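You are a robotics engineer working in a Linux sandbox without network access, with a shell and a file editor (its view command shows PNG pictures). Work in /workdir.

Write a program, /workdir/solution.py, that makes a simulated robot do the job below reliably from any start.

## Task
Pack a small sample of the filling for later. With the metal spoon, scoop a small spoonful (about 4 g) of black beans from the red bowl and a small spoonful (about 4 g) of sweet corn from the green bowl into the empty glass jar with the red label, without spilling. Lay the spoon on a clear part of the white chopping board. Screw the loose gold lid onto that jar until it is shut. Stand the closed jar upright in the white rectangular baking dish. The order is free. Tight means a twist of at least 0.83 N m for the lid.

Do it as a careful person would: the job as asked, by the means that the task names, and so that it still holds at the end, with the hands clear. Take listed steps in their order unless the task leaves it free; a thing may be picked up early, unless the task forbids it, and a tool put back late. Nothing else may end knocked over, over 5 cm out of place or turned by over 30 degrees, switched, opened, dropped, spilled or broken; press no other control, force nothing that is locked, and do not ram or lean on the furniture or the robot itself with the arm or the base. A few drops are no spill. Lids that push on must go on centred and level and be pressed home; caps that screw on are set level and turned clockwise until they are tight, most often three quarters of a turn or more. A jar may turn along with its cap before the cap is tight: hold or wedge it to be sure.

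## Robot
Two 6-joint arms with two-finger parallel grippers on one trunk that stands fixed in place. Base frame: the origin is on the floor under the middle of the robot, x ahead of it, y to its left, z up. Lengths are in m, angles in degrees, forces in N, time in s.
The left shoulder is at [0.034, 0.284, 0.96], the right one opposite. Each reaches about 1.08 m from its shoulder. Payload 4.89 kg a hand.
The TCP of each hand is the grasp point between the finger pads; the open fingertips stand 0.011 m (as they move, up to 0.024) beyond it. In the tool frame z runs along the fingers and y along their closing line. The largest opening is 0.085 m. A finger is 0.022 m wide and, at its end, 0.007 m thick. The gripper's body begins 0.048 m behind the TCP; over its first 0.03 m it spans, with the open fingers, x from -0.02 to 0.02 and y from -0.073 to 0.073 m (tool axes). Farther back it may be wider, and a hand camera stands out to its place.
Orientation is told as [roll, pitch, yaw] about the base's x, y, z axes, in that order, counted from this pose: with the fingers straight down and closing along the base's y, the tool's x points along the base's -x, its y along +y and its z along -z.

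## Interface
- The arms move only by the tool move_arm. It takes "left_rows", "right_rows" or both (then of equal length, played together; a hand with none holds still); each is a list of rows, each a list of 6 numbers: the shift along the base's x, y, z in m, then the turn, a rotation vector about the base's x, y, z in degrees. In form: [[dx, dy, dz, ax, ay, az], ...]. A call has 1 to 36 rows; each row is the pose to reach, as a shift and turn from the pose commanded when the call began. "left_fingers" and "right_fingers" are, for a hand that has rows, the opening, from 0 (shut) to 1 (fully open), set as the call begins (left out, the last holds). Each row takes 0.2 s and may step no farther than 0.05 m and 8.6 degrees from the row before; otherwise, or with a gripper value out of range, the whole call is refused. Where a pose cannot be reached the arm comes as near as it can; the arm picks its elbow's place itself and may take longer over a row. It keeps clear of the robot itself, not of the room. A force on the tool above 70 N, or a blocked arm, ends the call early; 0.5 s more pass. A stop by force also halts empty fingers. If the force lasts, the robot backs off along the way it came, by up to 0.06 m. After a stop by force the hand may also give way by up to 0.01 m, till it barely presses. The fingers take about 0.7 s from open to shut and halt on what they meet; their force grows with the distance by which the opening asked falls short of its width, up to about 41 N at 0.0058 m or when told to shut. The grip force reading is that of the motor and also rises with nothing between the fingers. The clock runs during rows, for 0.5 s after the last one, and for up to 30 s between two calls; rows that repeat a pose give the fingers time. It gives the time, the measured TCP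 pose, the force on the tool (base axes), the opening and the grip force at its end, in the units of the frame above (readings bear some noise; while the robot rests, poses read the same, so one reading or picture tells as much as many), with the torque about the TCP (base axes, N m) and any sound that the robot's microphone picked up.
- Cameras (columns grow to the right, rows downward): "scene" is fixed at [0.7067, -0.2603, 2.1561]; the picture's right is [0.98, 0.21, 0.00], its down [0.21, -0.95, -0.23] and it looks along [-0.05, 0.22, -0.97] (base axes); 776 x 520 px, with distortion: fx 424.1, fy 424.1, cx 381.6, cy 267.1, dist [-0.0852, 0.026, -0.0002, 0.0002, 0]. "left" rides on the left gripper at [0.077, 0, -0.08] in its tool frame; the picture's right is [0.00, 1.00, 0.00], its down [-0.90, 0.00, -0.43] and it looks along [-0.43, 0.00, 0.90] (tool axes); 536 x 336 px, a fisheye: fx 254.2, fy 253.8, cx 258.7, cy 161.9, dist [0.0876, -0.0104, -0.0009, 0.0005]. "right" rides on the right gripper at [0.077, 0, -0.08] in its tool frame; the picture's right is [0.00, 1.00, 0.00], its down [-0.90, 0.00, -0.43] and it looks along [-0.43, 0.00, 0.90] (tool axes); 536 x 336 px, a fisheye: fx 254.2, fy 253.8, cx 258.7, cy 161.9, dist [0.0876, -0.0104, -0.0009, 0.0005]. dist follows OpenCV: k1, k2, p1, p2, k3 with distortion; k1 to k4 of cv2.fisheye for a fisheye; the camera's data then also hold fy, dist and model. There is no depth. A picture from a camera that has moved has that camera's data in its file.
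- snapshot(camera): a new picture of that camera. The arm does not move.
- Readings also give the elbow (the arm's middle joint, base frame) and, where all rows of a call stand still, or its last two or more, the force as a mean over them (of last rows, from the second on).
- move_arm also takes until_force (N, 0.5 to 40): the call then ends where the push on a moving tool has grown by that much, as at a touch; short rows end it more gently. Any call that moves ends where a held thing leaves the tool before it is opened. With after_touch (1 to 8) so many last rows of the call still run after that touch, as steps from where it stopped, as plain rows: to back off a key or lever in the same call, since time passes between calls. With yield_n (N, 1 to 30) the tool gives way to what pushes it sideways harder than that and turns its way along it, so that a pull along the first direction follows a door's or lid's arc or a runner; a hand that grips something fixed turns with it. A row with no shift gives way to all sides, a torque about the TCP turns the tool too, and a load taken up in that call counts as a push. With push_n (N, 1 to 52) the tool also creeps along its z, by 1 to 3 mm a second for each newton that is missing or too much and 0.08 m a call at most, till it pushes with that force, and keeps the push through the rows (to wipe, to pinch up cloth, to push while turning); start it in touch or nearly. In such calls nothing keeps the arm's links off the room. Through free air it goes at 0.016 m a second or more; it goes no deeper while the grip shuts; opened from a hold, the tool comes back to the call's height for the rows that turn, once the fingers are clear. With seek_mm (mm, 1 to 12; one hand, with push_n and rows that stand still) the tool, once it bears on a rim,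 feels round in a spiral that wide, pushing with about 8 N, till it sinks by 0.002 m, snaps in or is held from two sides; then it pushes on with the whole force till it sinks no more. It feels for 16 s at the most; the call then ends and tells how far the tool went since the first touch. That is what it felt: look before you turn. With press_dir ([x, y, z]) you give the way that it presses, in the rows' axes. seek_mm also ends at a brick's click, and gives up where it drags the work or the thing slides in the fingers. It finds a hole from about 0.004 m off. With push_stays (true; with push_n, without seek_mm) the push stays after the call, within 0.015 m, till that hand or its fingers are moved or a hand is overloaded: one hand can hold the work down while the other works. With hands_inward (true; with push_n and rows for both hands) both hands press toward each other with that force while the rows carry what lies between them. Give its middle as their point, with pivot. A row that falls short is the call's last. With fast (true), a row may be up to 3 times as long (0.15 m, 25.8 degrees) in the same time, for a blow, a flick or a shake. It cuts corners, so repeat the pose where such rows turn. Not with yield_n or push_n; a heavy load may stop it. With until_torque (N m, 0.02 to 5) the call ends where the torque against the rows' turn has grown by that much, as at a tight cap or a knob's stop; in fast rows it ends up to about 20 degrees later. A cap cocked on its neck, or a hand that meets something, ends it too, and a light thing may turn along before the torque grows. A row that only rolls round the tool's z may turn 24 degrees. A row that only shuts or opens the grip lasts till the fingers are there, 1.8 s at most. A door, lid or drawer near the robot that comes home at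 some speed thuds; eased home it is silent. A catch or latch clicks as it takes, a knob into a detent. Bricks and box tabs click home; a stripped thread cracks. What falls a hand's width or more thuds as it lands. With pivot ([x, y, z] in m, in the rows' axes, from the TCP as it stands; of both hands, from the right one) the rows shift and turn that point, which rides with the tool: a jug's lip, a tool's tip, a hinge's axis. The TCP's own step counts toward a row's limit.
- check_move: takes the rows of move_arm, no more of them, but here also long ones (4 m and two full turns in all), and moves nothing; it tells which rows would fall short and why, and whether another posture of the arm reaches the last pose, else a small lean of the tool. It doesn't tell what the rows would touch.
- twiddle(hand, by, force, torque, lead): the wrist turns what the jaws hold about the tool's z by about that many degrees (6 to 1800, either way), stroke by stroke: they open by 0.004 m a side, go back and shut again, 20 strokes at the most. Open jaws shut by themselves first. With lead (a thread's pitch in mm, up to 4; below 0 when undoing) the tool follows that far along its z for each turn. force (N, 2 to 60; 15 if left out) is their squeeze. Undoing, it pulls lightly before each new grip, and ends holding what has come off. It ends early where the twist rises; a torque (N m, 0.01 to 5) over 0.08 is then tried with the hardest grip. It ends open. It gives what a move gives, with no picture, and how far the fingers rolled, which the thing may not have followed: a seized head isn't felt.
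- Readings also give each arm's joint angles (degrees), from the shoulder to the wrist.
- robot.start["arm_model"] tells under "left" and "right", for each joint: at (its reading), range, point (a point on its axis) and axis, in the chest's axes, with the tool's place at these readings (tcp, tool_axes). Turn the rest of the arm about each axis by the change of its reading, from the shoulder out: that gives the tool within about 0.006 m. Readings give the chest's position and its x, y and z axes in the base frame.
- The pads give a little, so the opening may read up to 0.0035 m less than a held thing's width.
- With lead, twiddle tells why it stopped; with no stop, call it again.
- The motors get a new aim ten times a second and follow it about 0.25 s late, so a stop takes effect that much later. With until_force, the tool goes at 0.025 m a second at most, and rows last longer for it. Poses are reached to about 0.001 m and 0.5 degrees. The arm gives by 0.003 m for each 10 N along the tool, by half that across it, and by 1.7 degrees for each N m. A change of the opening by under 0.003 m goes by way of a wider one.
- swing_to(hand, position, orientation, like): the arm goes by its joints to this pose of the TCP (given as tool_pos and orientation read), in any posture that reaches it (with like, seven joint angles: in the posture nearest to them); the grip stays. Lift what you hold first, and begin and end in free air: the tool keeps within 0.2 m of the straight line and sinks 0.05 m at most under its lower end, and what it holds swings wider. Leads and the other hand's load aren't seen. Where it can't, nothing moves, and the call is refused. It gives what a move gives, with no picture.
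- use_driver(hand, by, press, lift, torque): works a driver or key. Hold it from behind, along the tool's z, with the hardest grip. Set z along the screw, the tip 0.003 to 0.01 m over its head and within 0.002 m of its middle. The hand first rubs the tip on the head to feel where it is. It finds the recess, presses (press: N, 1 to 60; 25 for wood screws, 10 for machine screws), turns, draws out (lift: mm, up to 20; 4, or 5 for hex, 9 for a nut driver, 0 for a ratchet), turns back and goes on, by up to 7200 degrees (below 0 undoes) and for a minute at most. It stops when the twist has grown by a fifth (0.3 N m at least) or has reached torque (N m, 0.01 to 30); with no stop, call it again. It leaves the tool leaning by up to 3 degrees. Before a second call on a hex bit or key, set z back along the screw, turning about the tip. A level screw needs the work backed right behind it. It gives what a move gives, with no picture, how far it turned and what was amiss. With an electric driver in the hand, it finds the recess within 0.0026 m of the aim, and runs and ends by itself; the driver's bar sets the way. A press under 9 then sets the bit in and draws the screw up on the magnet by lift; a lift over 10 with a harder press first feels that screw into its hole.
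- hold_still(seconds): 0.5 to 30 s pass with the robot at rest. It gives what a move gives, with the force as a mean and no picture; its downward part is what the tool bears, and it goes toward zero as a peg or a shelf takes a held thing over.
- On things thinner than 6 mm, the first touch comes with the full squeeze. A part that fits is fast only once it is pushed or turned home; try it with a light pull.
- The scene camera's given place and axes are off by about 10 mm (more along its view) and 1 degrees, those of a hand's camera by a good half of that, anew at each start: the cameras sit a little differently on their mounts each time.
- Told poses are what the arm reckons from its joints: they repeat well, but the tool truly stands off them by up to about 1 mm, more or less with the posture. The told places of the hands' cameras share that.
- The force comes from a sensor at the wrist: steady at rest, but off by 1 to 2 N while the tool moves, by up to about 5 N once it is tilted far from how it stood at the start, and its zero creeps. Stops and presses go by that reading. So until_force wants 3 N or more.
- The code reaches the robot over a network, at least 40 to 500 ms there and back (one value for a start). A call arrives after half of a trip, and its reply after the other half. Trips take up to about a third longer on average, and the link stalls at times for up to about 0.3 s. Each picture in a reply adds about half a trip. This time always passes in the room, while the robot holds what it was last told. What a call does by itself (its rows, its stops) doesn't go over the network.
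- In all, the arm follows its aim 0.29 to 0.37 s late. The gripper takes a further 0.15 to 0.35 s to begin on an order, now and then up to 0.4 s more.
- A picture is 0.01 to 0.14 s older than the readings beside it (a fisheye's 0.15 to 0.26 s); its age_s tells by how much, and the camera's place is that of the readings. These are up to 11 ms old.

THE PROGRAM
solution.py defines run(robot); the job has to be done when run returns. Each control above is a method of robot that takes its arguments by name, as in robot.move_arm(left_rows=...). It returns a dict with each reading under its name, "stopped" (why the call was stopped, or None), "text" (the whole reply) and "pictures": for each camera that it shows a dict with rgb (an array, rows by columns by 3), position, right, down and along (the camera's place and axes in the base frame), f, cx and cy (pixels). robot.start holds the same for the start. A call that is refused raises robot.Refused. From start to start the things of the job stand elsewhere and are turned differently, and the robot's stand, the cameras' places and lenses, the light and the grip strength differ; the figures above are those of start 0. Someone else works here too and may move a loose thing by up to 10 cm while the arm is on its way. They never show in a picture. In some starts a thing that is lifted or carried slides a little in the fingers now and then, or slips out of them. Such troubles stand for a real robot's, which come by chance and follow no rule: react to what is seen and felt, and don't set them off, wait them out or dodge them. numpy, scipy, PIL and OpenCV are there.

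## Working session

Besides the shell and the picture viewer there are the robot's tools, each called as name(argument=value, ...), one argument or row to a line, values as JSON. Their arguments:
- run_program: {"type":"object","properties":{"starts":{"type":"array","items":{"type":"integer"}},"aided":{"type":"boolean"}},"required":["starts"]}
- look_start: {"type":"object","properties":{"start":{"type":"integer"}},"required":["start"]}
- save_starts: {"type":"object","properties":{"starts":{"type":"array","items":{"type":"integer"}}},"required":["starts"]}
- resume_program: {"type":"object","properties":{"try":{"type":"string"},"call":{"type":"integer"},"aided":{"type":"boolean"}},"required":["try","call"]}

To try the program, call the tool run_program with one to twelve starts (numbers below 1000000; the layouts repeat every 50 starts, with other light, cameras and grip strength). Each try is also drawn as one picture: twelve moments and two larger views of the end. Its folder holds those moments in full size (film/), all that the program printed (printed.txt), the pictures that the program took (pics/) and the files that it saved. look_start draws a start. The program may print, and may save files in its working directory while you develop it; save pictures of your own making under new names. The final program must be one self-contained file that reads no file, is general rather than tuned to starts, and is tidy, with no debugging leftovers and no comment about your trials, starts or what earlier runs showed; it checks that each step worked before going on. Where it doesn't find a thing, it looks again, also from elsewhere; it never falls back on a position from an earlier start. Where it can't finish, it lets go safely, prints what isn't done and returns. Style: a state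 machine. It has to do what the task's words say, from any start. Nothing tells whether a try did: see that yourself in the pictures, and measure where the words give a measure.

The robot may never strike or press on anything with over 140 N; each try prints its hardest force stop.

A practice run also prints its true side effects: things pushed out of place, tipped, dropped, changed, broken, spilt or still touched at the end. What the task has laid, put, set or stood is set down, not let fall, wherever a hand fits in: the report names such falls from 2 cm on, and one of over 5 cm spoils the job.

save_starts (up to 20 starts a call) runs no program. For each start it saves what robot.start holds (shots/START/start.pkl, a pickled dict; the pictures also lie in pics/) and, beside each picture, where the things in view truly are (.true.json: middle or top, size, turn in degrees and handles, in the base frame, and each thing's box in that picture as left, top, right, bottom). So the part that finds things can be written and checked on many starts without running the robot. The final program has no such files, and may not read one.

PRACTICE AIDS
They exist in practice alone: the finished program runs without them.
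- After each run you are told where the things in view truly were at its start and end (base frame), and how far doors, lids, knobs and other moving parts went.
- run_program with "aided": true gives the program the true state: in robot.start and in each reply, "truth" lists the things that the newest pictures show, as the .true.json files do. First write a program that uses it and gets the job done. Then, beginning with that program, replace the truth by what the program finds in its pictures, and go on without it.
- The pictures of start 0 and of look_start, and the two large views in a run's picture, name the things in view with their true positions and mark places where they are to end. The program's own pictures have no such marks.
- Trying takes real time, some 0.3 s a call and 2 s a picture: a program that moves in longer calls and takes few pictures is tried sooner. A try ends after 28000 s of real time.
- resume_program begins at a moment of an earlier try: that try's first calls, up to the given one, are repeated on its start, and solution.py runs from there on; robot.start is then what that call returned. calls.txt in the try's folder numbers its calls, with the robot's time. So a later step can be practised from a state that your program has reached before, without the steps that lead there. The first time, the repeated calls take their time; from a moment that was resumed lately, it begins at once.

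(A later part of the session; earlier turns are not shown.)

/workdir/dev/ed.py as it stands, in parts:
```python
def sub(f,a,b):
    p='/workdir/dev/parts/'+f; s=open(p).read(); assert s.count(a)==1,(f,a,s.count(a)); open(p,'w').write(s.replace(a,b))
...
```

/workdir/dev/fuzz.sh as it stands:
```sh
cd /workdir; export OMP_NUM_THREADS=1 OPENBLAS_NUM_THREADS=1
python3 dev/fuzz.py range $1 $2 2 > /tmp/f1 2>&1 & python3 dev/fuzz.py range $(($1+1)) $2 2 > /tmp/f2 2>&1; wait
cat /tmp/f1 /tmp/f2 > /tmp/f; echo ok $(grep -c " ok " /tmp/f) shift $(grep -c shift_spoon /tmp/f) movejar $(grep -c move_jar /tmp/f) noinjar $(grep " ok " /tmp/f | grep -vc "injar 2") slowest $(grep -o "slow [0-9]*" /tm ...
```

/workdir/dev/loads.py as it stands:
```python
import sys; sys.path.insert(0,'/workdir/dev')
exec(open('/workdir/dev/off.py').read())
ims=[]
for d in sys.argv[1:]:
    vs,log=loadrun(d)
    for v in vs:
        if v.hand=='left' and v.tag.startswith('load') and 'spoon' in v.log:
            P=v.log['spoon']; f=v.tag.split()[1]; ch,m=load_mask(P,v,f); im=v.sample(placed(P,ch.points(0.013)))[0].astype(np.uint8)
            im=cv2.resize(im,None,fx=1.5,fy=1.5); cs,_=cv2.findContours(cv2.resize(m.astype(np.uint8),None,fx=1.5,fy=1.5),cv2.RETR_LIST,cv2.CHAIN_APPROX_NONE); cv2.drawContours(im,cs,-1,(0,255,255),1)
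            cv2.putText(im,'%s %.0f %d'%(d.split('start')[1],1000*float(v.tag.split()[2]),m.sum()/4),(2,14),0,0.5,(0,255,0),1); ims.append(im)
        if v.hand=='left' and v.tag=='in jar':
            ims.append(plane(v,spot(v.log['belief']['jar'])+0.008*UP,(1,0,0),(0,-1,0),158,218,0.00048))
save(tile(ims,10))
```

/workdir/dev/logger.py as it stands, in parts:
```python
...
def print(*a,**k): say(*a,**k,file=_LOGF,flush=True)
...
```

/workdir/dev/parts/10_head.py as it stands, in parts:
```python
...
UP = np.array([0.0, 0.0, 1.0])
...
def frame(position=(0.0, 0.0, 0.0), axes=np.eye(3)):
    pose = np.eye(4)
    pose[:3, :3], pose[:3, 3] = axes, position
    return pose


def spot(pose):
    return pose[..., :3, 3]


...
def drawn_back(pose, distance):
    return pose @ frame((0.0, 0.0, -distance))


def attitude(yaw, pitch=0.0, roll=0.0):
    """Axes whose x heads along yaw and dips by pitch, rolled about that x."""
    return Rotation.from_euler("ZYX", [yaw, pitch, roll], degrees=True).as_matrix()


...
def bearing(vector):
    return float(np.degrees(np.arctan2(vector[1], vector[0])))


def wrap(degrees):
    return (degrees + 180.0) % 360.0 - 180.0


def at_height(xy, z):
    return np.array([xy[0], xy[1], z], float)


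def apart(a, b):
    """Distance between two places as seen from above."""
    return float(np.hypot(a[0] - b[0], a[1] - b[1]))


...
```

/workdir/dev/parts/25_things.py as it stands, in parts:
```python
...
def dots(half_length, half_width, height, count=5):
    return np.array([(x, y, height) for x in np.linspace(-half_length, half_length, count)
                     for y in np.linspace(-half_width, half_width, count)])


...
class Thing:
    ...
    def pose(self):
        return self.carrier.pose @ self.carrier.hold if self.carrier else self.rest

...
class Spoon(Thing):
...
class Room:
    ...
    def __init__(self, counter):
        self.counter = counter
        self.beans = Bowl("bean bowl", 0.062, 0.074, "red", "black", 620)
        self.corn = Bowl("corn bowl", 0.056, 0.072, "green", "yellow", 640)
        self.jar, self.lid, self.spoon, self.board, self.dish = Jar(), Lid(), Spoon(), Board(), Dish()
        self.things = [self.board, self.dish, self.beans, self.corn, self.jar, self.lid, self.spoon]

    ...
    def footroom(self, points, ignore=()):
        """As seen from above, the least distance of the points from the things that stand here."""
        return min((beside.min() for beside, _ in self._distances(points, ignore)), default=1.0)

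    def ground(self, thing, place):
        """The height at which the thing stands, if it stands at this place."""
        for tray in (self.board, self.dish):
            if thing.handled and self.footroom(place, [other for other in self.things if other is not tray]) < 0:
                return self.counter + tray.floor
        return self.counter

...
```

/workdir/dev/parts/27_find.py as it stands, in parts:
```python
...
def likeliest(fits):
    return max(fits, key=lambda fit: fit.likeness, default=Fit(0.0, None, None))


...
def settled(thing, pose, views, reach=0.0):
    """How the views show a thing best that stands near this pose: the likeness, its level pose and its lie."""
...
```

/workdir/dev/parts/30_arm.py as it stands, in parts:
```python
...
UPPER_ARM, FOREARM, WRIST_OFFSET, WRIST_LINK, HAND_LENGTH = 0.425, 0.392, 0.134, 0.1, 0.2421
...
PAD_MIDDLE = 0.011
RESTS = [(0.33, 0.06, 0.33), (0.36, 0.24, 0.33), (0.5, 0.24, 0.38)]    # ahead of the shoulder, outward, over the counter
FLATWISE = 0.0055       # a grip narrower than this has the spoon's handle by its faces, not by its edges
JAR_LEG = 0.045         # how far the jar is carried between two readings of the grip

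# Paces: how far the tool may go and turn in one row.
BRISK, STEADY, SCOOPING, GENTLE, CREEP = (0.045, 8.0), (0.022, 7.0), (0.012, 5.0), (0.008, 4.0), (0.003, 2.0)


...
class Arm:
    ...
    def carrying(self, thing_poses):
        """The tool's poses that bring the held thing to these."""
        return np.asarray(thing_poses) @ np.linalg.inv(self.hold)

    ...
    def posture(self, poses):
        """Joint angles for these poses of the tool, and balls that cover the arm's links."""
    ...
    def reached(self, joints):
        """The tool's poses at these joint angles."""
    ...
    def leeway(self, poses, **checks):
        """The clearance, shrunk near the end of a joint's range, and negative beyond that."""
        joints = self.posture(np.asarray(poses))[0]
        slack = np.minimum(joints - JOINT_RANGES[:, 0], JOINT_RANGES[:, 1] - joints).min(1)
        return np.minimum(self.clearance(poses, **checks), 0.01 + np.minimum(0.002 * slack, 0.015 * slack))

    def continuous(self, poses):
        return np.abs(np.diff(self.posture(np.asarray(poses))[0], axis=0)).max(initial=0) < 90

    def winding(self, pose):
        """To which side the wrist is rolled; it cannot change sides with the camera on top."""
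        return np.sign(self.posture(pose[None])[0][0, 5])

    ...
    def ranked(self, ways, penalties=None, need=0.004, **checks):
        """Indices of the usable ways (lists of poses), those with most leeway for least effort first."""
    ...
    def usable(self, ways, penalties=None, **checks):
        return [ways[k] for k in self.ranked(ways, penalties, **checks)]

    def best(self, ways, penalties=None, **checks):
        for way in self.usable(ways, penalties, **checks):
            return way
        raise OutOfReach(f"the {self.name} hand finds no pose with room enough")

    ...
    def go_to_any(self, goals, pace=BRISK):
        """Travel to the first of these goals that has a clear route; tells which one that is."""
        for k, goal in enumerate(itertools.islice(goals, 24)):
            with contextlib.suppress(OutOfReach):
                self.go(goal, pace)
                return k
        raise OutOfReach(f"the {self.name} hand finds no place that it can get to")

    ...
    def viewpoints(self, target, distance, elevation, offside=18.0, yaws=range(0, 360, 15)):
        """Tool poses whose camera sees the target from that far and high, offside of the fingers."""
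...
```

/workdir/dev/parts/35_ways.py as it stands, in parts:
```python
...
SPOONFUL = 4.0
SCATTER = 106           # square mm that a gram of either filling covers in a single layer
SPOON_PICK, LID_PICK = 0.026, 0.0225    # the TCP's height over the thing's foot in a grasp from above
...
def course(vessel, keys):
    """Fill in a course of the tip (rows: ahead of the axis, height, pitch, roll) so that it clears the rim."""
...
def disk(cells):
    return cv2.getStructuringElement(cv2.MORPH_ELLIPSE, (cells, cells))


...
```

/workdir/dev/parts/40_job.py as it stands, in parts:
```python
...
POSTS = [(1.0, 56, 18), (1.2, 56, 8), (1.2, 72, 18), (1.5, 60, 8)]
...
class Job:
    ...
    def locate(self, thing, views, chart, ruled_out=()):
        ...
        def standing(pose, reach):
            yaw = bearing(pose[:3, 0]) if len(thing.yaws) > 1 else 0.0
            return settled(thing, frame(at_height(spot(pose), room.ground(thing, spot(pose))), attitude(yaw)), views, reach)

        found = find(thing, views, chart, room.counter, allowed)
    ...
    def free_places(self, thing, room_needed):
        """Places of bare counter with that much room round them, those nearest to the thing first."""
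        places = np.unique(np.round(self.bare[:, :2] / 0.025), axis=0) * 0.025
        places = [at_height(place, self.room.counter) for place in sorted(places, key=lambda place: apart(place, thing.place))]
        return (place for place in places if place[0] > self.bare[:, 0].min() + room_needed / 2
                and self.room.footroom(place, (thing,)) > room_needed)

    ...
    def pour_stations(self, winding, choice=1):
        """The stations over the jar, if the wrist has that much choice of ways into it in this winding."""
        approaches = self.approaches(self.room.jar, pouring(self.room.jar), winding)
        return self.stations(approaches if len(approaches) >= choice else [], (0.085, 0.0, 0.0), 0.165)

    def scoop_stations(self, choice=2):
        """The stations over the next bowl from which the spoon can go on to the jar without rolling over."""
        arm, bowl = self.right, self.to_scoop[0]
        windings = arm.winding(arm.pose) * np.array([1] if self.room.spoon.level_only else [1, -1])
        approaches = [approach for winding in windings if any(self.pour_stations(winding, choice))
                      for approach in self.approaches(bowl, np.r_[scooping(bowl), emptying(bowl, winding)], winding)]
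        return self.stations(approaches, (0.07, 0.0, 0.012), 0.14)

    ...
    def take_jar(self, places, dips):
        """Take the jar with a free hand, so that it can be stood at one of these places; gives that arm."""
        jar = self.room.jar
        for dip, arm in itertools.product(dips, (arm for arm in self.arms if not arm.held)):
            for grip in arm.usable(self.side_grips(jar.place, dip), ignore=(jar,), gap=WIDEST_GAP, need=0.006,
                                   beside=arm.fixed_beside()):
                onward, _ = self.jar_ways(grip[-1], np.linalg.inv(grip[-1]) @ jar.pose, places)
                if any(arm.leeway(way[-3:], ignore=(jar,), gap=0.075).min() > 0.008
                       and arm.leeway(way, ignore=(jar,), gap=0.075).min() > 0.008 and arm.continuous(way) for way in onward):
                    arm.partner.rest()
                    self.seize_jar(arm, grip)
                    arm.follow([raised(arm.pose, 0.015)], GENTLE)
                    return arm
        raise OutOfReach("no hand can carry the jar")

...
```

View /tmp/a.png

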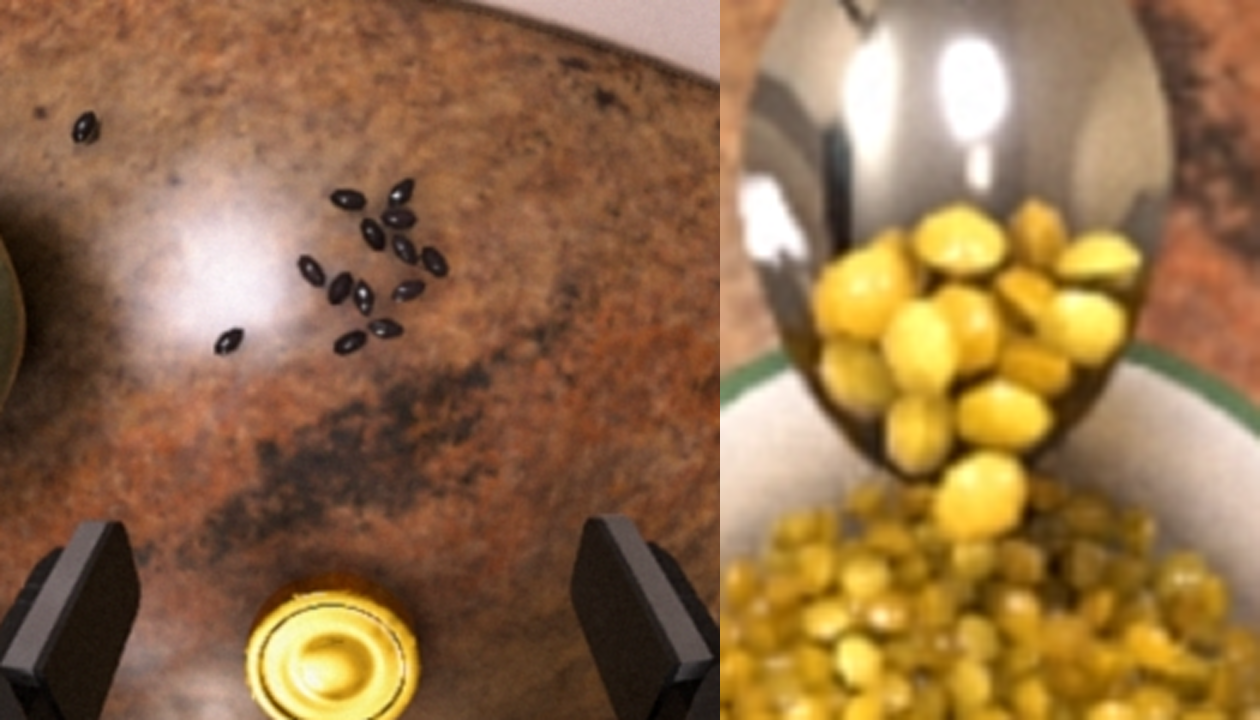

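```bash
cd /workdir; for d in runs/0[12]*/ runs/031*/; do [ -f $d/log.txt ] && grep -E "^load" $d/log.txt | grep -B3 "IN JAR" | grep -v "^--" | awk -v d=$(basename $d) '{ if ($2=="IN") {print d, $4, a[(n-3)%3], a[(n-2)%3], a[(n-1)%3], "->", $5} else {a[n%3]=$NF; n++} }'; done | sort -k2,2 -s | head -60; python3 dev/loads.py runs/029_start58 runs/029_start64 runs/029_start117 runs/025_start110 runs/025_start69
```

```text
024_start60 black (563) (475) (0) -> 3.74
024_start61 black (555) (495) (0) -> 3.84
025_start110 black (575) (459) (0) -> 4.82
025_start58 black (630) (474) (0) -> 2.02
025_start58 black (315) (41) (0) -> 2.17
025_start58 black (274) (113) (103) -> 2.88
025_start69 black (585) (431) (0) -> 3.68
029_start117 black (583) (504) (0) -> 3.46
029_start58 black (677) (391) (0) -> 2.62
029_start58 black (282) (308) (44) -> 4.00
029_start64 black (576) (586) (80) -> 4.47
031_start103 black (782) (668) (0) -> 4.27
031_start103 black (703) (624) (0) -> 9.78
031_start103 black (758) (738) (0) -> 12.65
031_start106 black (811) (829) (0) -> 7.90
031_start106 black (713) (662) (31) -> 11.85
031_start106 black (647) (552) (29) -> 13.40
024_start60 yellow (724) (653) (0) -> 5.70
024_start61 yellow (611) (591) (0) -> 2.81
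025_start110 yellow (572) (484) (0) -> 5.46
025_start69 yellow (576) (542) (0) -> 3.32
029_start117 yellow (623) (589) (0) -> 7.73
029_start58 yellow (615) (226) (0) -> 6.31
029_start64 yellow (664) (609) (0) -> 5.70
031_start103 yellow (709) (674) (0) -> 7.38
031_start103 yellow (665) (593) (0) -> 13.22
031_start103 yellow (690) (650) (0) -> 16.29
031_start106 yellow (848) (878) (0) -> 13.21
031_start106 yellow (853) (787) (0) -> 18.66
031_start106 yellow (725) (661) (0) -> 19.80
```

View /tmp/a.png

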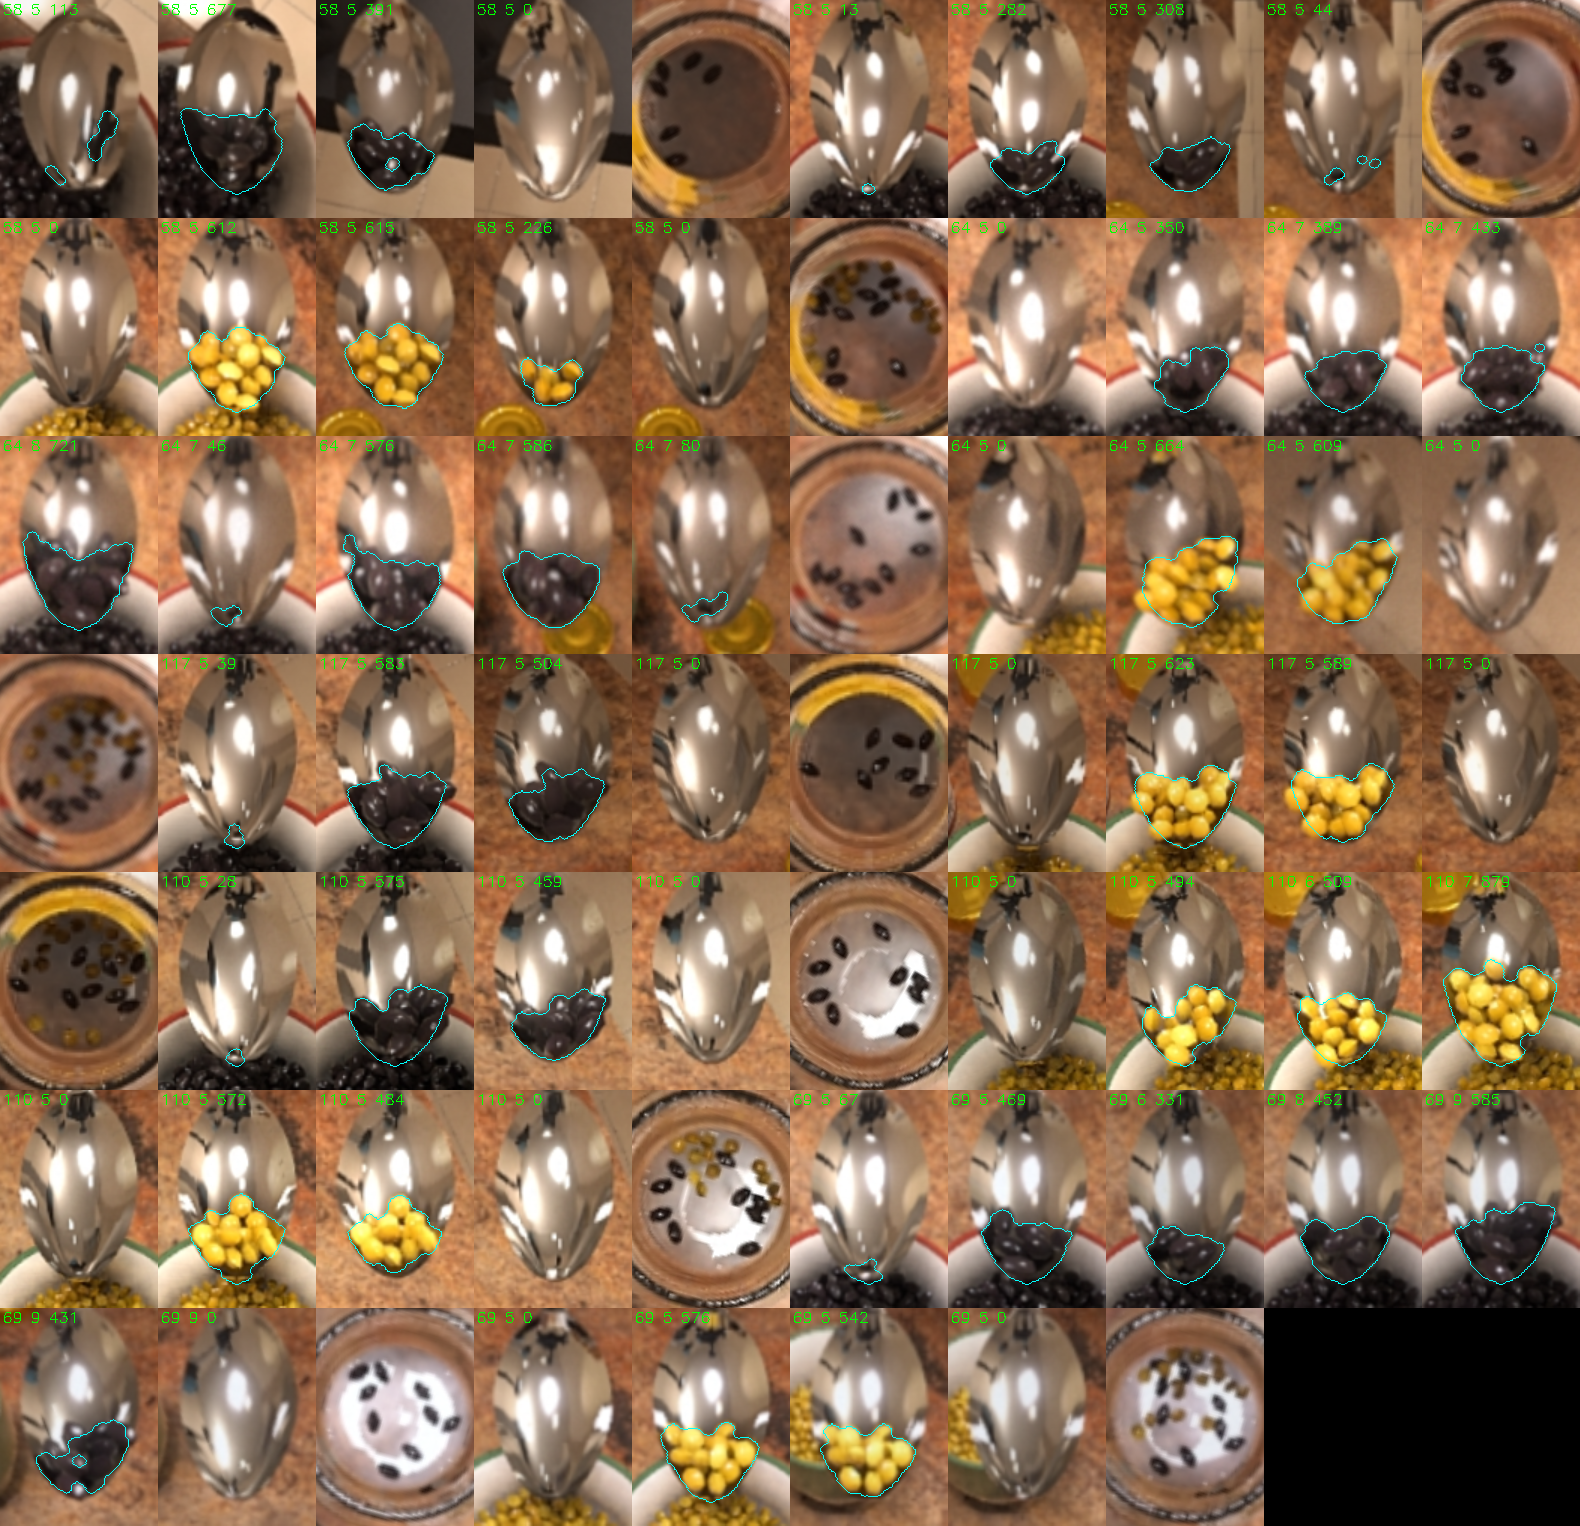

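```bash
cd /workdir; cat dev/ed.py; sed -i 's/"red", "black", 620)/"red", "black", 590)/' dev/parts/25_things.py; sed -i 's/^SCATTER = 106 /SCATTER = 100 /' dev/parts/35_ways.py; awk 'length>120 {print FILENAME":"FNR": "$0}' dev/parts/*.py | cut -c11-; python3 - <<'E'
import ast,re,collections,glob
src=''.join(open(f).read() for f in sorted(glob.glob('/workdir/dev/parts/*.py')))
names=collections.Counter(re.findall(r'[A-Za-z_]\w*',src))
t=ast.parse(src); defs=set()
for n in ast.walk(t):
    if isinstance(n,(ast.FunctionDef,ast.ClassDef)): defs.add(n.name)
    if isinstance(n,ast.Name) and isinstance(n.ctx,ast.Store): defs.add(n.id)
    if isinstance(n,ast.Attribute) and isinstance(n.ctx,ast.Store): defs.add(n.attr)
    if isinstance(n,ast.arg): defs.add(n.arg)
    if isinstance(n,(ast.Import,ast.ImportFrom)): defs|={a.asname or a.name for a in n.names}
print([d for d in defs if names[d]<2])
E
```

```text
def sub(f,a,b):
    p='/workdir/dev/parts/'+f; s=open(p).read(); assert s.count(a)==1,(f,a,s.count(a)); open(p,'w').write(s.replace(a,b))
def swap(f,first,last,new):
    """replace from the line that starts with first up to (not including) last"""
    p='/workdir/dev/parts/'+f; s=open(p).read(); assert s.count(first)==1,(first,s.count(first)); i=s.index(first); j=s.index(last,i+1); open(p,'w').write(s[:i]+new+s[j:])
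25_things.py:160:     signs = [("edge", strokes(*mirrored(edge, *QUARTERS), longest=0.02), 1.0), ("white", dots(0.18, 0.12, height, 7), 0.3)]
25_things.py:169:     signs = [("edge", strokes(*mirrored(edge, *QUARTERS), longest=0.016), 1.0), ("white", dots(0.125, 0.09, height, 7), 0.3)]
27_find.py:122:     offsets = np.array(list(itertools.product(np.arange(-20, 31) * 0.003, np.arange(-12, 13) * 0.001, (-0.0015, 0, 0.0015))))
27_find.py:144:     pitched = np.array([pads @ frame(axes=attitude(0, pitch)) @ np.linalg.inv(pads) for pitch in np.arange(-24, 24.1, 1.2)])
30_arm.py:8: RESTS = [(0.33, 0.06, 0.33), (0.36, 0.24, 0.33), (0.5, 0.24, 0.38)]    # ahead of the shoulder, outward, over the counter
30_arm.py:174:         places = self.base + UPPER_ARM * upper + FOREARM * fore + WRIST_OFFSET * inward + WRIST_LINK * link + HAND_LENGTH * along
30_arm.py:256:             middles = [] if upright else [self.reached(np.linspace(*self.posture(np.array([first, last]))[0], len(shares)))]
30_arm.py:259:                 yawed, rolled = (Rotation.from_rotvec(np.outer(shares, UP * angle), True).as_matrix() for angle in (yaw, roll))
35_ways.py:83:     for x, y, yaw in itertools.product(np.arange(-0.12, 0.121, 0.015), np.arange(-0.1, 0.101, 0.0125), range(0, 360, 15)):
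35_ways.py:92:     rocked = [rest @ frame(Spoon.hub, attitude(0, angle)) @ frame(-Spoon.hub) @ np.linalg.inv(hold) @ frame(PAD_MIDDLE * UP)
35_ways.py:135:         covered = red < np.minimum(cv2.morphologyEx(red, cv2.MORPH_CLOSE, disk(31)) - 0.42, np.median(red[inside]) - 0.25)
40_job.py:87:         rings = (arm.viewpoints(target, stretch * distance, min(elevation + tilt, 90), 15) for stretch, tilt in variants)
40_job.py:88:         arm.go_to_any(pose for ring in rings for pose, in arm.usable([[pose] for pose in ring], need=0.012, beside=beside)[:3])
40_job.py:97:             return room.footroom(spot(pose), may_touch) > 0 and all(apart(spot(pose), place) > 0.03 for place in ruled_out)
40_job.py:101:             return settled(thing, frame(at_height(spot(pose), room.ground(thing, spot(pose))), attitude(yaw)), views, reach)
40_job.py:107:         seen = best.likeness >= thing.plain or likeliest(stayed).likeness >= max(0.9 * thing.plain, best.likeness - 0.02)
40_job.py:120:         """Look for a thing round its last place, then all over the counter from ever other sides; tells if it is seen."""
40_job.py:212:         places = [at_height(place, self.room.counter) for place in sorted(places, key=lambda place: apart(place, thing.place))]
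40_job.py:230:         rests = (frame(place, attitude(spoon.yaw + turn)) for place in itertools.islice(self.free_places(spoon, 0.07), 0, None, 2)
40_job.py:256:         ways = taker.usable([[drawn_back(offer @ grasp, 0.05), offer @ grasp] for offer in offers], risks, need=0.015, gap=0.04)
40_job.py:257:         giver.go_to_any([giver.carrying(grip @ np.linalg.inv(grasp)) for _, grip in ways], STEADY if spoon.level_only else BRISK)
40_job.py:281:         return [(yaws[k], ways[k]) for k in arm.ranked(ways, ignore=(vessel,), need=0.008) if arm.winding(ways[k][0]) == winding]
40_job.py:284:         """These approaches, each with a post for the left camera; first those at which it may stay during the course."""
40_job.py:286:         for stays, (stretch, *angles), offsets, (yaw, way) in itertools.product((True, False), POSTS, sides, approaches):
40_job.py:479:                        and arm.leeway(way, ignore=(jar,), gap=0.075).min() > 0.008 and arm.continuous(way) for way in onward):
40_job.py:497:             return any(self.pour_stations(self.right.winding(self.right.pose), 3) if self.spoonful else self.scoop_stations(3))
40_job.py:520:         """Ways to hold a jar at this place with the left hand, clear of the right one as it fetches and turns the lid."""
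['wrap']
```

```bash
cd /workdir; grep -n "wrap(" dev/*.py | grep -v fallback | head -5; cat > /tmp/e1.py <<'E'
exec(open('/workdir/dev/ed.py').read())
sub('10_head.py','''def wrap(degrees):
    return (degrees + 180.0) % 360.0 - 180.0


''','')
sub('25_things.py','''longest=0.02), 1.0), ("white", dots(0.18''','''longest=0.02), 1.0),
             ("white", dots(0.18''')
sub('25_things.py','''longest=0.016), 1.0), ("white", dots(0.125''','''longest=0.016), 1.0),
             ("white", dots(0.125''')
sub('27_find.py','''    offsets = np.array(list(itertools.product(np.arange(-20, 31) * 0.003, np.arange(-12, 13) * 0.001, (-0.0015, 0, 0.0015))))
''','''    ahead, aside = np.arange(-20, 31) * 0.003, np.arange(-12, 13) * 0.001
    offsets = np.array(list(itertools.product(ahead, aside, (-0.0015, 0, 0.0015))))
''')
sub('27_find.py','''    pitched = np.array([pads @ frame(axes=attitude(0, pitch)) @ np.linalg.inv(pads) for pitch in np.arange(-24, 24.1, 1.2)])
''','''    pitches = np.array([frame(axes=attitude(0, pitch)) for pitch in np.arange(-24, 24.1, 1.2)])
    pitched = pads @ pitches @ np.linalg.inv(pads)
''')
sub('30_arm.py','''RESTS = [(0.33, 0.06, 0.33), (0.36, 0.24, 0.33), (0.5, 0.24, 0.38)]    # ahead of the shoulder, outward, over the counter
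FLATWISE = 0.0055       # a grip narrower than this has the spoon's handle by its faces, not by its edges
JAR_LEG = 0.045         # how far the jar is carried between two readings of the grip
''','''FLATWISE = 0.0055       # a grip narrower than this has the spoon's handle by its faces, not by its edges
JAR_LEG = 0.045         # how far the jar is carried between two readings of the grip

# Where a hand waits: ahead of its shoulder, outward of it, over the counter.
RESTS = [(0.33, 0.06, 0.33), (0.36, 0.24, 0.33), (0.5, 0.24, 0.38)]
''')
sub('30_arm.py','''        places = self.base + UPPER_ARM * upper + FOREARM * fore + WRIST_OFFSET * inward + WRIST_LINK * link + HAND_LENGTH * along
        axes = np.stack([camera_side, np.cross(along, camera_side), along], -1)
        return np.array([frame(*pose) for pose in zip(places, axes)])
''','''        wrist = self.base + UPPER_ARM * upper + FOREARM * fore + WRIST_OFFSET * inward + WRIST_LINK * link
        axes = np.stack([camera_side, np.cross(along, camera_side), along], -1)
        return np.array([frame(*pose) for pose in zip(wrist + HAND_LENGTH * along, axes)])
''')
sub('30_arm.py','''            middles = [] if upright else [self.reached(np.linspace(*self.posture(np.array([first, last]))[0], len(shares)))]
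''','''            by_joints = np.linspace(*self.posture(np.array([first, last]))[0], len(shares))
            middles = [] if upright else [self.reached(by_joints)]
''')
sub('30_arm.py','''                yawed, rolled = (Rotation.from_rotvec(np.outer(shares, UP * angle), True).as_matrix() for angle in (yaw, roll))
''','''                yawed, rolled = (Rotation.from_rotvec(np.outer(shares, UP * angle), degrees=True).as_matrix()
                                 for angle in (yaw, roll))
''')
sub('35_ways.py','''    for x, y, yaw in itertools.product(np.arange(-0.12, 0.121, 0.015), np.arange(-0.1, 0.101, 0.0125), range(0, 360, 15)):
''','''    for x, y, yaw in itertools.product(np.linspace(-0.12, 0.12, 17), np.linspace(-0.1, 0.1, 17), range(0, 360, 15)):
''')
sub('35_ways.py','''    rocked = [rest @ frame(Spoon.hub, attitude(0, angle)) @ frame(-Spoon.hub) @ np.linalg.inv(hold) @ frame(PAD_MIDDLE * UP)
              for angle in np.linspace(pitch, 7, 4)]
''','''    from_hub = frame(-Spoon.hub) @ np.linalg.inv(hold) @ frame(PAD_MIDDLE * UP)
    rocked = [rest @ frame(Spoon.hub, attitude(0, angle)) @ from_hub for angle in np.linspace(pitch, 7, 4)]
''')
sub('35_ways.py','''        covered = red < np.minimum(cv2.morphologyEx(red, cv2.MORPH_CLOSE, disk(31)) - 0.42, np.median(red[inside]) - 0.25)
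''','''        floor = cv2.morphologyEx(red, cv2.MORPH_CLOSE, disk(31))
        covered = red < np.minimum(floor - 0.42, np.median(red[inside]) - 0.25)
''')
J='40_job.py'
sub(J,'''        rings = (arm.viewpoints(target, stretch * distance, min(elevation + tilt, 90), 15) for stretch, tilt in variants)
        arm.go_to_any(pose for ring in rings for pose, in arm.usable([[pose] for pose in ring], need=0.012, beside=beside)[:3])
''','''        rings = ([[pose] for pose in arm.viewpoints(target, stretch * distance, min(elevation + tilt, 90), 15)]
                 for stretch, tilt in variants)
        arm.go_to_any(pose for ring in rings for pose, in arm.usable(ring, need=0.012, beside=beside)[:3])
''')
sub(J,'''            return room.footroom(spot(pose), may_touch) > 0 and all(apart(spot(pose), place) > 0.03 for place in ruled_out)
''','''            place = spot(pose)
            return room.footroom(place, may_touch) > 0 and all(apart(place, other) > 0.03 for other in ruled_out)
''')
sub(J,'''            yaw = bearing(pose[:3, 0]) if len(thing.yaws) > 1 else 0.0
            return settled(thing, frame(at_height(spot(pose), room.ground(thing, spot(pose))), attitude(yaw)), views, reach)
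''','''            place, yaw = spot(pose), bearing(pose[:3, 0]) if len(thing.yaws) > 1 else 0.0
            return settled(thing, frame(at_height(place, room.ground(thing, place)), attitude(yaw)), views, reach)
''')
sub(J,'''        seen = best.likeness >= thing.plain or likeliest(stayed).likeness >= max(0.9 * thing.plain, best.likeness - 0.02)
''','''        confirmed = likeliest(stayed).likeness >= max(0.9 * thing.plain, best.likeness - 0.02)
        seen = confirmed or best.likeness >= thing.plain
''')
sub(J,'''"""Look for a thing round its last place, then all over the counter from ever other sides; tells if it is seen."""''','''"""Look for a thing round its last place, then all over the counter from new sides; tells if it is seen."""''')
sub(J,'''        places = np.unique(np.round(self.bare[:, :2] / 0.025), axis=0) * 0.025
        places = [at_height(place, self.room.counter) for place in sorted(places, key=lambda place: apart(place, thing.place))]
''','''        cells = np.unique(np.round(self.bare[:, :2] / 0.025), axis=0)
        places = [at_height(0.025 * cell, self.room.counter) for cell in cells]
        places.sort(key=lambda place: apart(place, thing.place))
''')
sub(J,'''        rests = (frame(place, attitude(spoon.yaw + turn)) for place in itertools.islice(self.free_places(spoon, 0.07), 0, None, 2)
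                 for turn in (0, -40, 40, -80, 80))
''','''        places = itertools.islice(self.free_places(spoon, 0.07), 0, None, 2)
        rests = (frame(place, attitude(spoon.yaw + turn)) for place in places for turn in (0, -40, 40, -80, 80))
''')
sub(J,'''        ways = taker.usable([[drawn_back(offer @ grasp, 0.05), offer @ grasp] for offer in offers], risks, need=0.015, gap=0.04)
        giver.go_to_any([giver.carrying(grip @ np.linalg.inv(grasp)) for _, grip in ways], STEADY if spoon.level_only else BRISK)
''','''        ways = [[drawn_back(offer @ grasp, 0.05), offer @ grasp] for offer in offers]
        giver.go_to_any([giver.carrying(offers[k]) for k in taker.ranked(ways, risks, need=0.015, gap=0.04)],
                        STEADY if spoon.level_only else BRISK)
''')
sub(J,'''        return [(yaws[k], ways[k]) for k in arm.ranked(ways, ignore=(vessel,), need=0.008) if arm.winding(ways[k][0]) == winding]
''','''        return [(yaws[k], ways[k]) for k in arm.ranked(ways, ignore=(vessel,), need=0.008)
                if arm.winding(ways[k][0]) == winding]
''')
sub(J,'''"""These approaches, each with a post for the left camera; first those at which it may stay during the course."""''','''"""These approaches, each with a post for the left camera; first those at which it need not make way."""''')
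sub(J,'''        for stays, (stretch, *angles), offsets, (yaw, way) in itertools.product((True, False), POSTS, sides, approaches):
''','''        choices = itertools.product((True, False), POSTS, sides, approaches)
        for stays, (stretch, *angles), offsets, (yaw, way) in choices:
''')
sub(J,'''                if any(arm.leeway(way[-3:], ignore=(jar,), gap=0.075).min() > 0.008
                       and arm.leeway(way, ignore=(jar,), gap=0.075).min() > 0.008 and arm.continuous(way) for way in onward):
''','''                if any(all(arm.leeway(part, ignore=(jar,), gap=0.075).min() > 0.008 for part in (way[-3:], way))
                       and arm.continuous(way) for way in onward):
''')
sub(J,'''            return any(self.pour_stations(self.right.winding(self.right.pose), 3) if self.spoonful else self.scoop_stations(3))
''','''            winding = self.right.winding(self.right.pose)
            return any(self.pour_stations(winding, 3) if self.spoonful else self.scoop_stations(3))
''')
sub(J,'''"""Ways to hold a jar at this place with the left hand, clear of the right one as it fetches and turns the lid."""''','''"""Ways for the left hand to hold a jar at this place, clear of the right one as it works with the lid."""''')
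E
python3 /tmp/e1.py; awk 'length>120 {print FILENAME":"FNR": "$0}' dev/parts/*.py; timeout 500 sh dev/fuzz.sh 3100 3130; python3 dev/build.py
```

```text
ok 30 shift 0 movejar 0 noinjar 0 slowest slow 3
```

run_program(
  starts=[150,151,152,154,155,157],
)

```text
start 150: the program ran to its end; ended at 389 s after 153 calls; force stops 0; side effects: none; picture: runs/034_start150/film.png
truly, at the start (base frame, m): spoon middle [0.528, 0.421, 0.919], turned 85.0 degrees; bean bowl middle [0.582, 0.153, 0.947], turned -169.0 degrees; sauce jar middle [0.566, 0.024, 0.989], turned 94.0 degrees; corn bowl middle [0.667, -0.171, 0.946], turned 27.0 degrees; chopping board top [0.96, -0.27, 0.919], turned -88.0 degrees; dish top [0.941, 0.169, 0.916], turned 78.0 degrees; lid middle [0.6, -0.3, 0.917], turned -90.0 degrees
truly, at the end (base frame, m): spoon middle [0.881, -0.246, 0.928], turned 77.0 degrees; bean bowl middle [0.582, 0.153, 0.947], turned -169.0 degrees; sauce jar middle [0.922, 0.173, 0.995], turned 105.0 degrees; corn bowl middle [0.667, -0.171, 0.946], turned 27.0 degrees; chopping board top [0.96, -0.27, 0.919], turned -88.0 degrees; lid middle [0.922, 0.173, 1.071], turned 103.0 degrees; jalapeno piece middle [0.987, -0.19, 0.923], turned -90.0 degrees; baking dish middle [0.941, 0.169, 0.94], turned 78.0 degrees; chopping board middle [0.96, -0.25, 0.914], turned -88.0 degrees; jalapeno piece middle [1.047, -0.295, 0.922], turned -91.0 degrees; lid middle [1.285, -0.015, 1.004], turned -102.0 degrees; whole jalapeno middle [1.124, -0.309, 0.922], turned -92.0 degrees; lid middle [1.3, -0.1, 1.004], turned -85.0 degrees; cumin jar middle [1.285, -0.015, 0.96], turned -102.0 degrees
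truly, parts that move: top drawer unit drawer slides from 0 (shut) to 475 (open) mm: 0 at the start, 0 to 0 on the way, 0 at the end; second drawer unit drawer slides from 0 (shut) to 475 (open) mm: 0 at the start, 0 to 0 on the way, 0 at the end; dial turns from 0 (shut) to 355 (open) degrees: 0 at the start, 0 to 0 on the way, 0 at the end
['beans in the jar', 'corn in the jar', 'jar in the dish', 'lid tight', 'spoon on the board']

start 151: the program ran to its end; ended at 509 s after 195 calls; force stops 0; side effects: none; picture: runs/034_start151/film.png
truly, at the start (base frame, m): spoon middle [0.633, 0.449, 0.919], turned -125.0 degrees; bean bowl middle [0.672, 0.132, 0.947], turned 162.0 degrees; sauce jar middle [0.664, -0.024, 0.989], turned -84.0 degrees; corn bowl middle [0.708, -0.234, 0.946], turned -180.0 degrees; chopping board top [0.96, -0.27, 0.919], turned -88.0 degrees; dish top [0.97, 0.233, 0.916], turned -140.0 degrees; lid middle [0.6, -0.3, 0.917], turned -90.0 degrees
truly, at the end (base frame, m): spoon middle [0.882, -0.228, 0.928], turned 77.0 degrees; bean bowl middle [0.672, 0.132, 0.947], turned 162.0 degrees; sauce jar middle [0.955, 0.249, 0.995], turned -115.0 degrees; corn bowl middle [0.708, -0.234, 0.946], turned -180.0 degrees; chopping board top [0.96, -0.27, 0.919], turned -88.0 degrees; dish top [0.97, 0.233, 0.916], turned -140.0 degrees; lid middle [0.955, 0.249, 1.07], turned 59.0 degrees; baking dish middle [0.97, 0.233, 0.94], turned -140.0 degrees; jalapeno piece middle [0.987, -0.19, 0.923], turned -90.0 degrees; jalapeno piece middle [0.95, -0.228, 0.928], turned -99.0 degrees; jalapeno piece middle [0.958, -0.221, 0.922], turned -89.0 degrees; jalapeno piece middle [0.945, -0.231, 0.922], turned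 -94.0 degrees; jalapeno piece middle [0.949, -0.241, 0.926], turned -68.0 degrees; jalapeno piece middle [0.946, -0.249, 0.922], turned -90.0 degrees; jalapeno piece middle [0.933, -0.254, 0.922], turned -88.0 degrees; jalapeno piece middle [0.949, -0.257, 0.926], turned -100.0 degrees
truly, parts that move: top drawer unit drawer slides from 0 (shut) to 475 (open) mm: 0 at the start, 0 to 0 on the way, 0 at the end; second drawer unit drawer slides from 0 (shut) to 475 (open) mm: 0 at the start, 0 to 0 on the way, 0 at the end; dial turns from 0 (shut) to 355 (open) degrees: 0 at the start, 0 to 0 on the way, 0 at the end
['beans in the jar', 'corn in the jar', 'jar in the dish', 'lid tight', 'spoon on the board']

start 152: the program ran to its end; ended at 404 s after 158 calls; force stops 0; side effects: none; picture: runs/034_start152/film.png
truly, at the start (base frame, m): spoon middle [0.518, 0.526, 0.919], turned -25.0 degrees; bean bowl middle [0.499, 0.377, 0.947], turned -96.0 degrees; sauce jar middle [0.636, 0.082, 0.989], turned 81.0 degrees; corn bowl middle [0.658, -0.103, 0.946], turned -93.0 degrees; chopping board top [0.91, -0.22, 0.919], turned -88.0 degrees; dish top [0.904, 0.23, 0.916], turned 169.0 degrees; lid middle [0.55, -0.25, 0.917], turned -90.0 degrees
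truly, at the end (base frame, m): spoon middle [0.832, -0.177, 0.928], turned 78.0 degrees; bean bowl middle [0.499, 0.377, 0.947], turned -96.0 degrees; sauce jar middle [0.909, 0.25, 0.995], turned -5.0 degrees; corn bowl middle [0.658, -0.103, 0.946], turned -93.0 degrees; chopping board top [0.91, -0.22, 0.919], turned -88.0 degrees; dish top [0.904, 0.23, 0.916], turned 169.0 degrees; lid middle [0.909, 0.25, 1.07], turned 3.0 degrees; baking dish middle [0.904, 0.23, 0.94], turned 169.0 degrees; jalapeno piece middle [0.937, -0.14, 0.923], turned -90.0 degrees; jalapeno piece middle [0.922, -0.156, 0.922], turned -92.0 degrees; jalapeno piece middle [0.9, -0.178, 0.928], turned -99.0 degrees; jalapeno piece middle [0.908, -0.171, 0.922], turned -89.0 degrees; jalapeno piece middle [0.937, -0.158, 0.924], turned -90.0 degrees; jalapeno piece middle [0.895, -0.181, 0.922], turned -94.0 degrees; jalapeno piece middle [0.908, -0.181, 0.927], turned -87.0 degrees; jalapeno piece middle [0.924, -0.176, 0.929], turned -86.0 degrees
truly, parts that move: gas range front left knob turns from 0 (shut) to 160 (open) degrees: 0 at the start, 0 to 0 on the way, 0 at the end; dial turns from 0 (shut) to 355 (open) degrees: 0 at the start, 0 to 0 on the way, 0 at the end
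['beans in the jar', 'corn in the jar', 'jar in the dish', 'lid tight', 'spoon on the board']

start 154: the program ran to its end; ended at 421 s after 152 calls; force stops 0; side effects: none; picture: runs/034_start154/film.png
truly, at the start (base frame, m): spoon middle [0.576, 0.582, 0.919], turned 123.0 degrees; bean bowl middle [0.463, 0.24, 0.947], turned -66.0 degrees; sauce jar middle [0.576, 0.081, 0.989], turned -84.0 degrees; corn bowl middle [0.629, -0.149, 0.946], turned -20.0 degrees; chopping board top [0.86, -0.22, 0.919], turned -88.0 degrees; dish top [0.886, 0.254, 0.916], turned -52.0 degrees; lid middle [0.5, -0.25, 0.917], turned -90.0 degrees
truly, at the end (base frame, m): spoon middle [0.782, -0.178, 0.928], turned 78.0 degrees; bean bowl middle [0.463, 0.24, 0.947], turned -66.0 degrees; sauce jar middle [0.869, 0.241, 0.995], turned 35.0 degrees; corn bowl middle [0.629, -0.149, 0.946], turned -20.0 degrees; chopping board top [0.86, -0.22, 0.919], turned -88.0 degrees; lid middle [0.869, 0.241, 1.071], turned -149.0 degrees; baking dish middle [0.886, 0.254, 0.94], turned -52.0 degrees; jalapeno piece middle [0.887, -0.14, 0.923], turned -90.0 degrees; jalapeno piece middle [0.887, -0.159, 0.924], turned -90.0 degrees; jalapeno piece middle [0.85, -0.178, 0.928], turned -99.0 degrees; jalapeno piece middle [0.874, -0.176, 0.929], turned -86.0 degrees; jalapeno piece middle [0.878, -0.194, 0.932], turned -86.0 degrees; jalapeno piece middle [0.863, -0.196, 0.929], turned 175.0 degrees; jalapeno piece middle [0.845, -0.199, 0.922], turned -90.0 degrees; jalapeno piece middle [0.833, -0.204, 0.922], turned -88.0 degrees; jalapeno piece middle [0.879, -0.207, 0.926], turned -74.0 degrees
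truly, parts that move: top drawer unit drawer slides from 0 (shut) to 475 (open) mm: 0 at the start, 0 to 0 on the way, 0 at the end; second drawer unit drawer slides from 0 (shut) to 475 (open) mm: 0 at the start, 0 to 0 on the way, 0 at the end; dial turns from 0 (shut) to 355 (open) degrees: 0 at the start, 0 to 0 on the way, 0 at the end
['beans in the jar', 'corn in the jar', 'jar in the dish', 'lid tight', 'spoon on the board']

start 155: the program ran to its end; ended at 437 s after 169 calls; force stops 0; side effects: none; picture: runs/034_start155/film.png
truly, at the start (base frame, m): spoon middle [0.637, 0.455, 0.919], turned 77.0 degrees; bean bowl middle [0.512, 0.343, 0.947], turned 96.0 degrees; sauce jar middle [0.702, 0.042, 0.989], turned -40.0 degrees; corn bowl middle [0.557, -0.143, 0.946], turned -174.0 degrees; chopping board top [0.91, -0.27, 0.919], turned -88.0 degrees; dish top [0.931, 0.178, 0.916], turned -80.0 degrees; lid middle [0.55, -0.3, 0.917], turned -90.0 degrees
truly, at the end (base frame, m): spoon middle [0.832, -0.228, 0.928], turned 77.0 degrees; bean bowl middle [0.512, 0.343, 0.947], turned 96.0 degrees; sauce jar middle [0.911, 0.174, 0.995], turned -36.0 degrees; corn bowl middle [0.557, -0.143, 0.946], turned -174.0 degrees; chopping board top [0.91, -0.27, 0.919], turned -88.0 degrees; lid middle [0.911, 0.174, 1.07], turned 94.0 degrees; jalapeno piece middle [0.937, -0.19, 0.923], turned -90.0 degrees; jalapeno piece middle [0.937, -0.209, 0.924], turned -90.0 degrees; baking dish middle [0.931, 0.178, 0.94], turned -80.0 degrees; jalapeno piece middle [0.9, -0.228, 0.928], turned -99.0 degrees; jalapeno piece middle [0.924, -0.226, 0.929], turned -86.0 degrees; jalapeno piece middle [0.908, -0.231, 0.927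], turned -87.0 degrees; jalapeno piece middle [0.928, -0.244, 0.932], turned -86.0 degrees; jalapeno piece middle [0.913, -0.246, 0.929], turned 175.0 degrees; jalapeno piece middle [0.895, -0.249, 0.922], turned -90.0 degrees; jalapeno piece middle [0.929, -0.257, 0.926], turned -74.0 degrees
truly, parts that move: top drawer unit drawer slides from 0 (shut) to 475 (open) mm: 0 at the start, 0 to 0 on the way, 0 at the end; dial turns from 0 (shut) to 355 (open) degrees: 0 at the start, 0 to 0 on the way, 0 at the end
['beans in the jar', 'corn in the jar', 'jar in the dish', 'lid tight', 'spoon on the board']

start 157: the program ran to its end; ended at 531 s after 189 calls; force stops 0; side effects: none; picture: runs/034_start157/film.png
truly, at the start (base frame, m): spoon middle [0.618, 0.378, 0.919], turned 171.0 degrees; bean bowl middle [0.668, 0.109, 0.947], turned -87.0 degrees; sauce jar middle [0.537, -0.19, 0.989], turned -150.0 degrees; corn bowl middle [0.715, -0.345, 0.946], turned 91.0 degrees; chopping board top [0.96, -0.27, 0.919], turned -88.0 degrees; dish top [0.968, 0.171, 0.916], turned -116.0 degrees; lid middle [0.6, -0.3, 0.917], turned -90.0 degrees
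truly, at the end (base frame, m): spoon middle [0.878, -0.246, 0.928], turned 77.0 degrees; bean bowl middle [0.668, 0.109, 0.947], turned -87.0 degrees; sauce jar middle [0.951, 0.181, 0.995], turned -145.0 degrees; corn bowl middle [0.715, -0.345, 0.946], turned 91.0 degrees; chopping board top [0.96, -0.27, 0.919], turned -88.0 degrees; lid middle [0.951, 0.181, 1.071], turned 96.0 degrees; baking dish middle [0.968, 0.171, 0.94], turned -116.0 degrees; jalapeno piece middle [0.987, -0.19, 0.923], turned -90.0 degrees; jalapeno piece middle [0.958, -0.221, 0.922], turned -89.0 degrees; jalapeno piece middle [0.987, -0.208, 0.924], turned -90.0 degrees; jalapeno piece middle [0.963, -0.246, 0.929], turned 175.0 degrees; chopping board middle [0.96, -0.25, 0.914], turned -88.0 degrees; jalapeno piece middle [0.921, -0.311, 0.928], turned -113.0 degrees; jalapeno piece middle [1.001, -0.324, 0.921], turned -91.0 degrees; lid middle [1.285, -0.015, 1.004], turned -102.0 degrees
truly, parts that move: top drawer unit drawer slides from 0 (shut) to 475 (open) mm: 0 at the start, 0 to 0 on the way, 0 at the end; second drawer unit drawer slides from 0 (shut) to 475 (open) mm: 0 at the start, 0 to 0 on the way, 0 at the end; dial turns from 0 (shut) to 355 (open) degrees: 0 at the start, 0 to 0 on the way, 0 at the end
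['beans in the jar', 'corn in the jar', 'jar in the dish', 'lid tight', 'spoon on the board']
```

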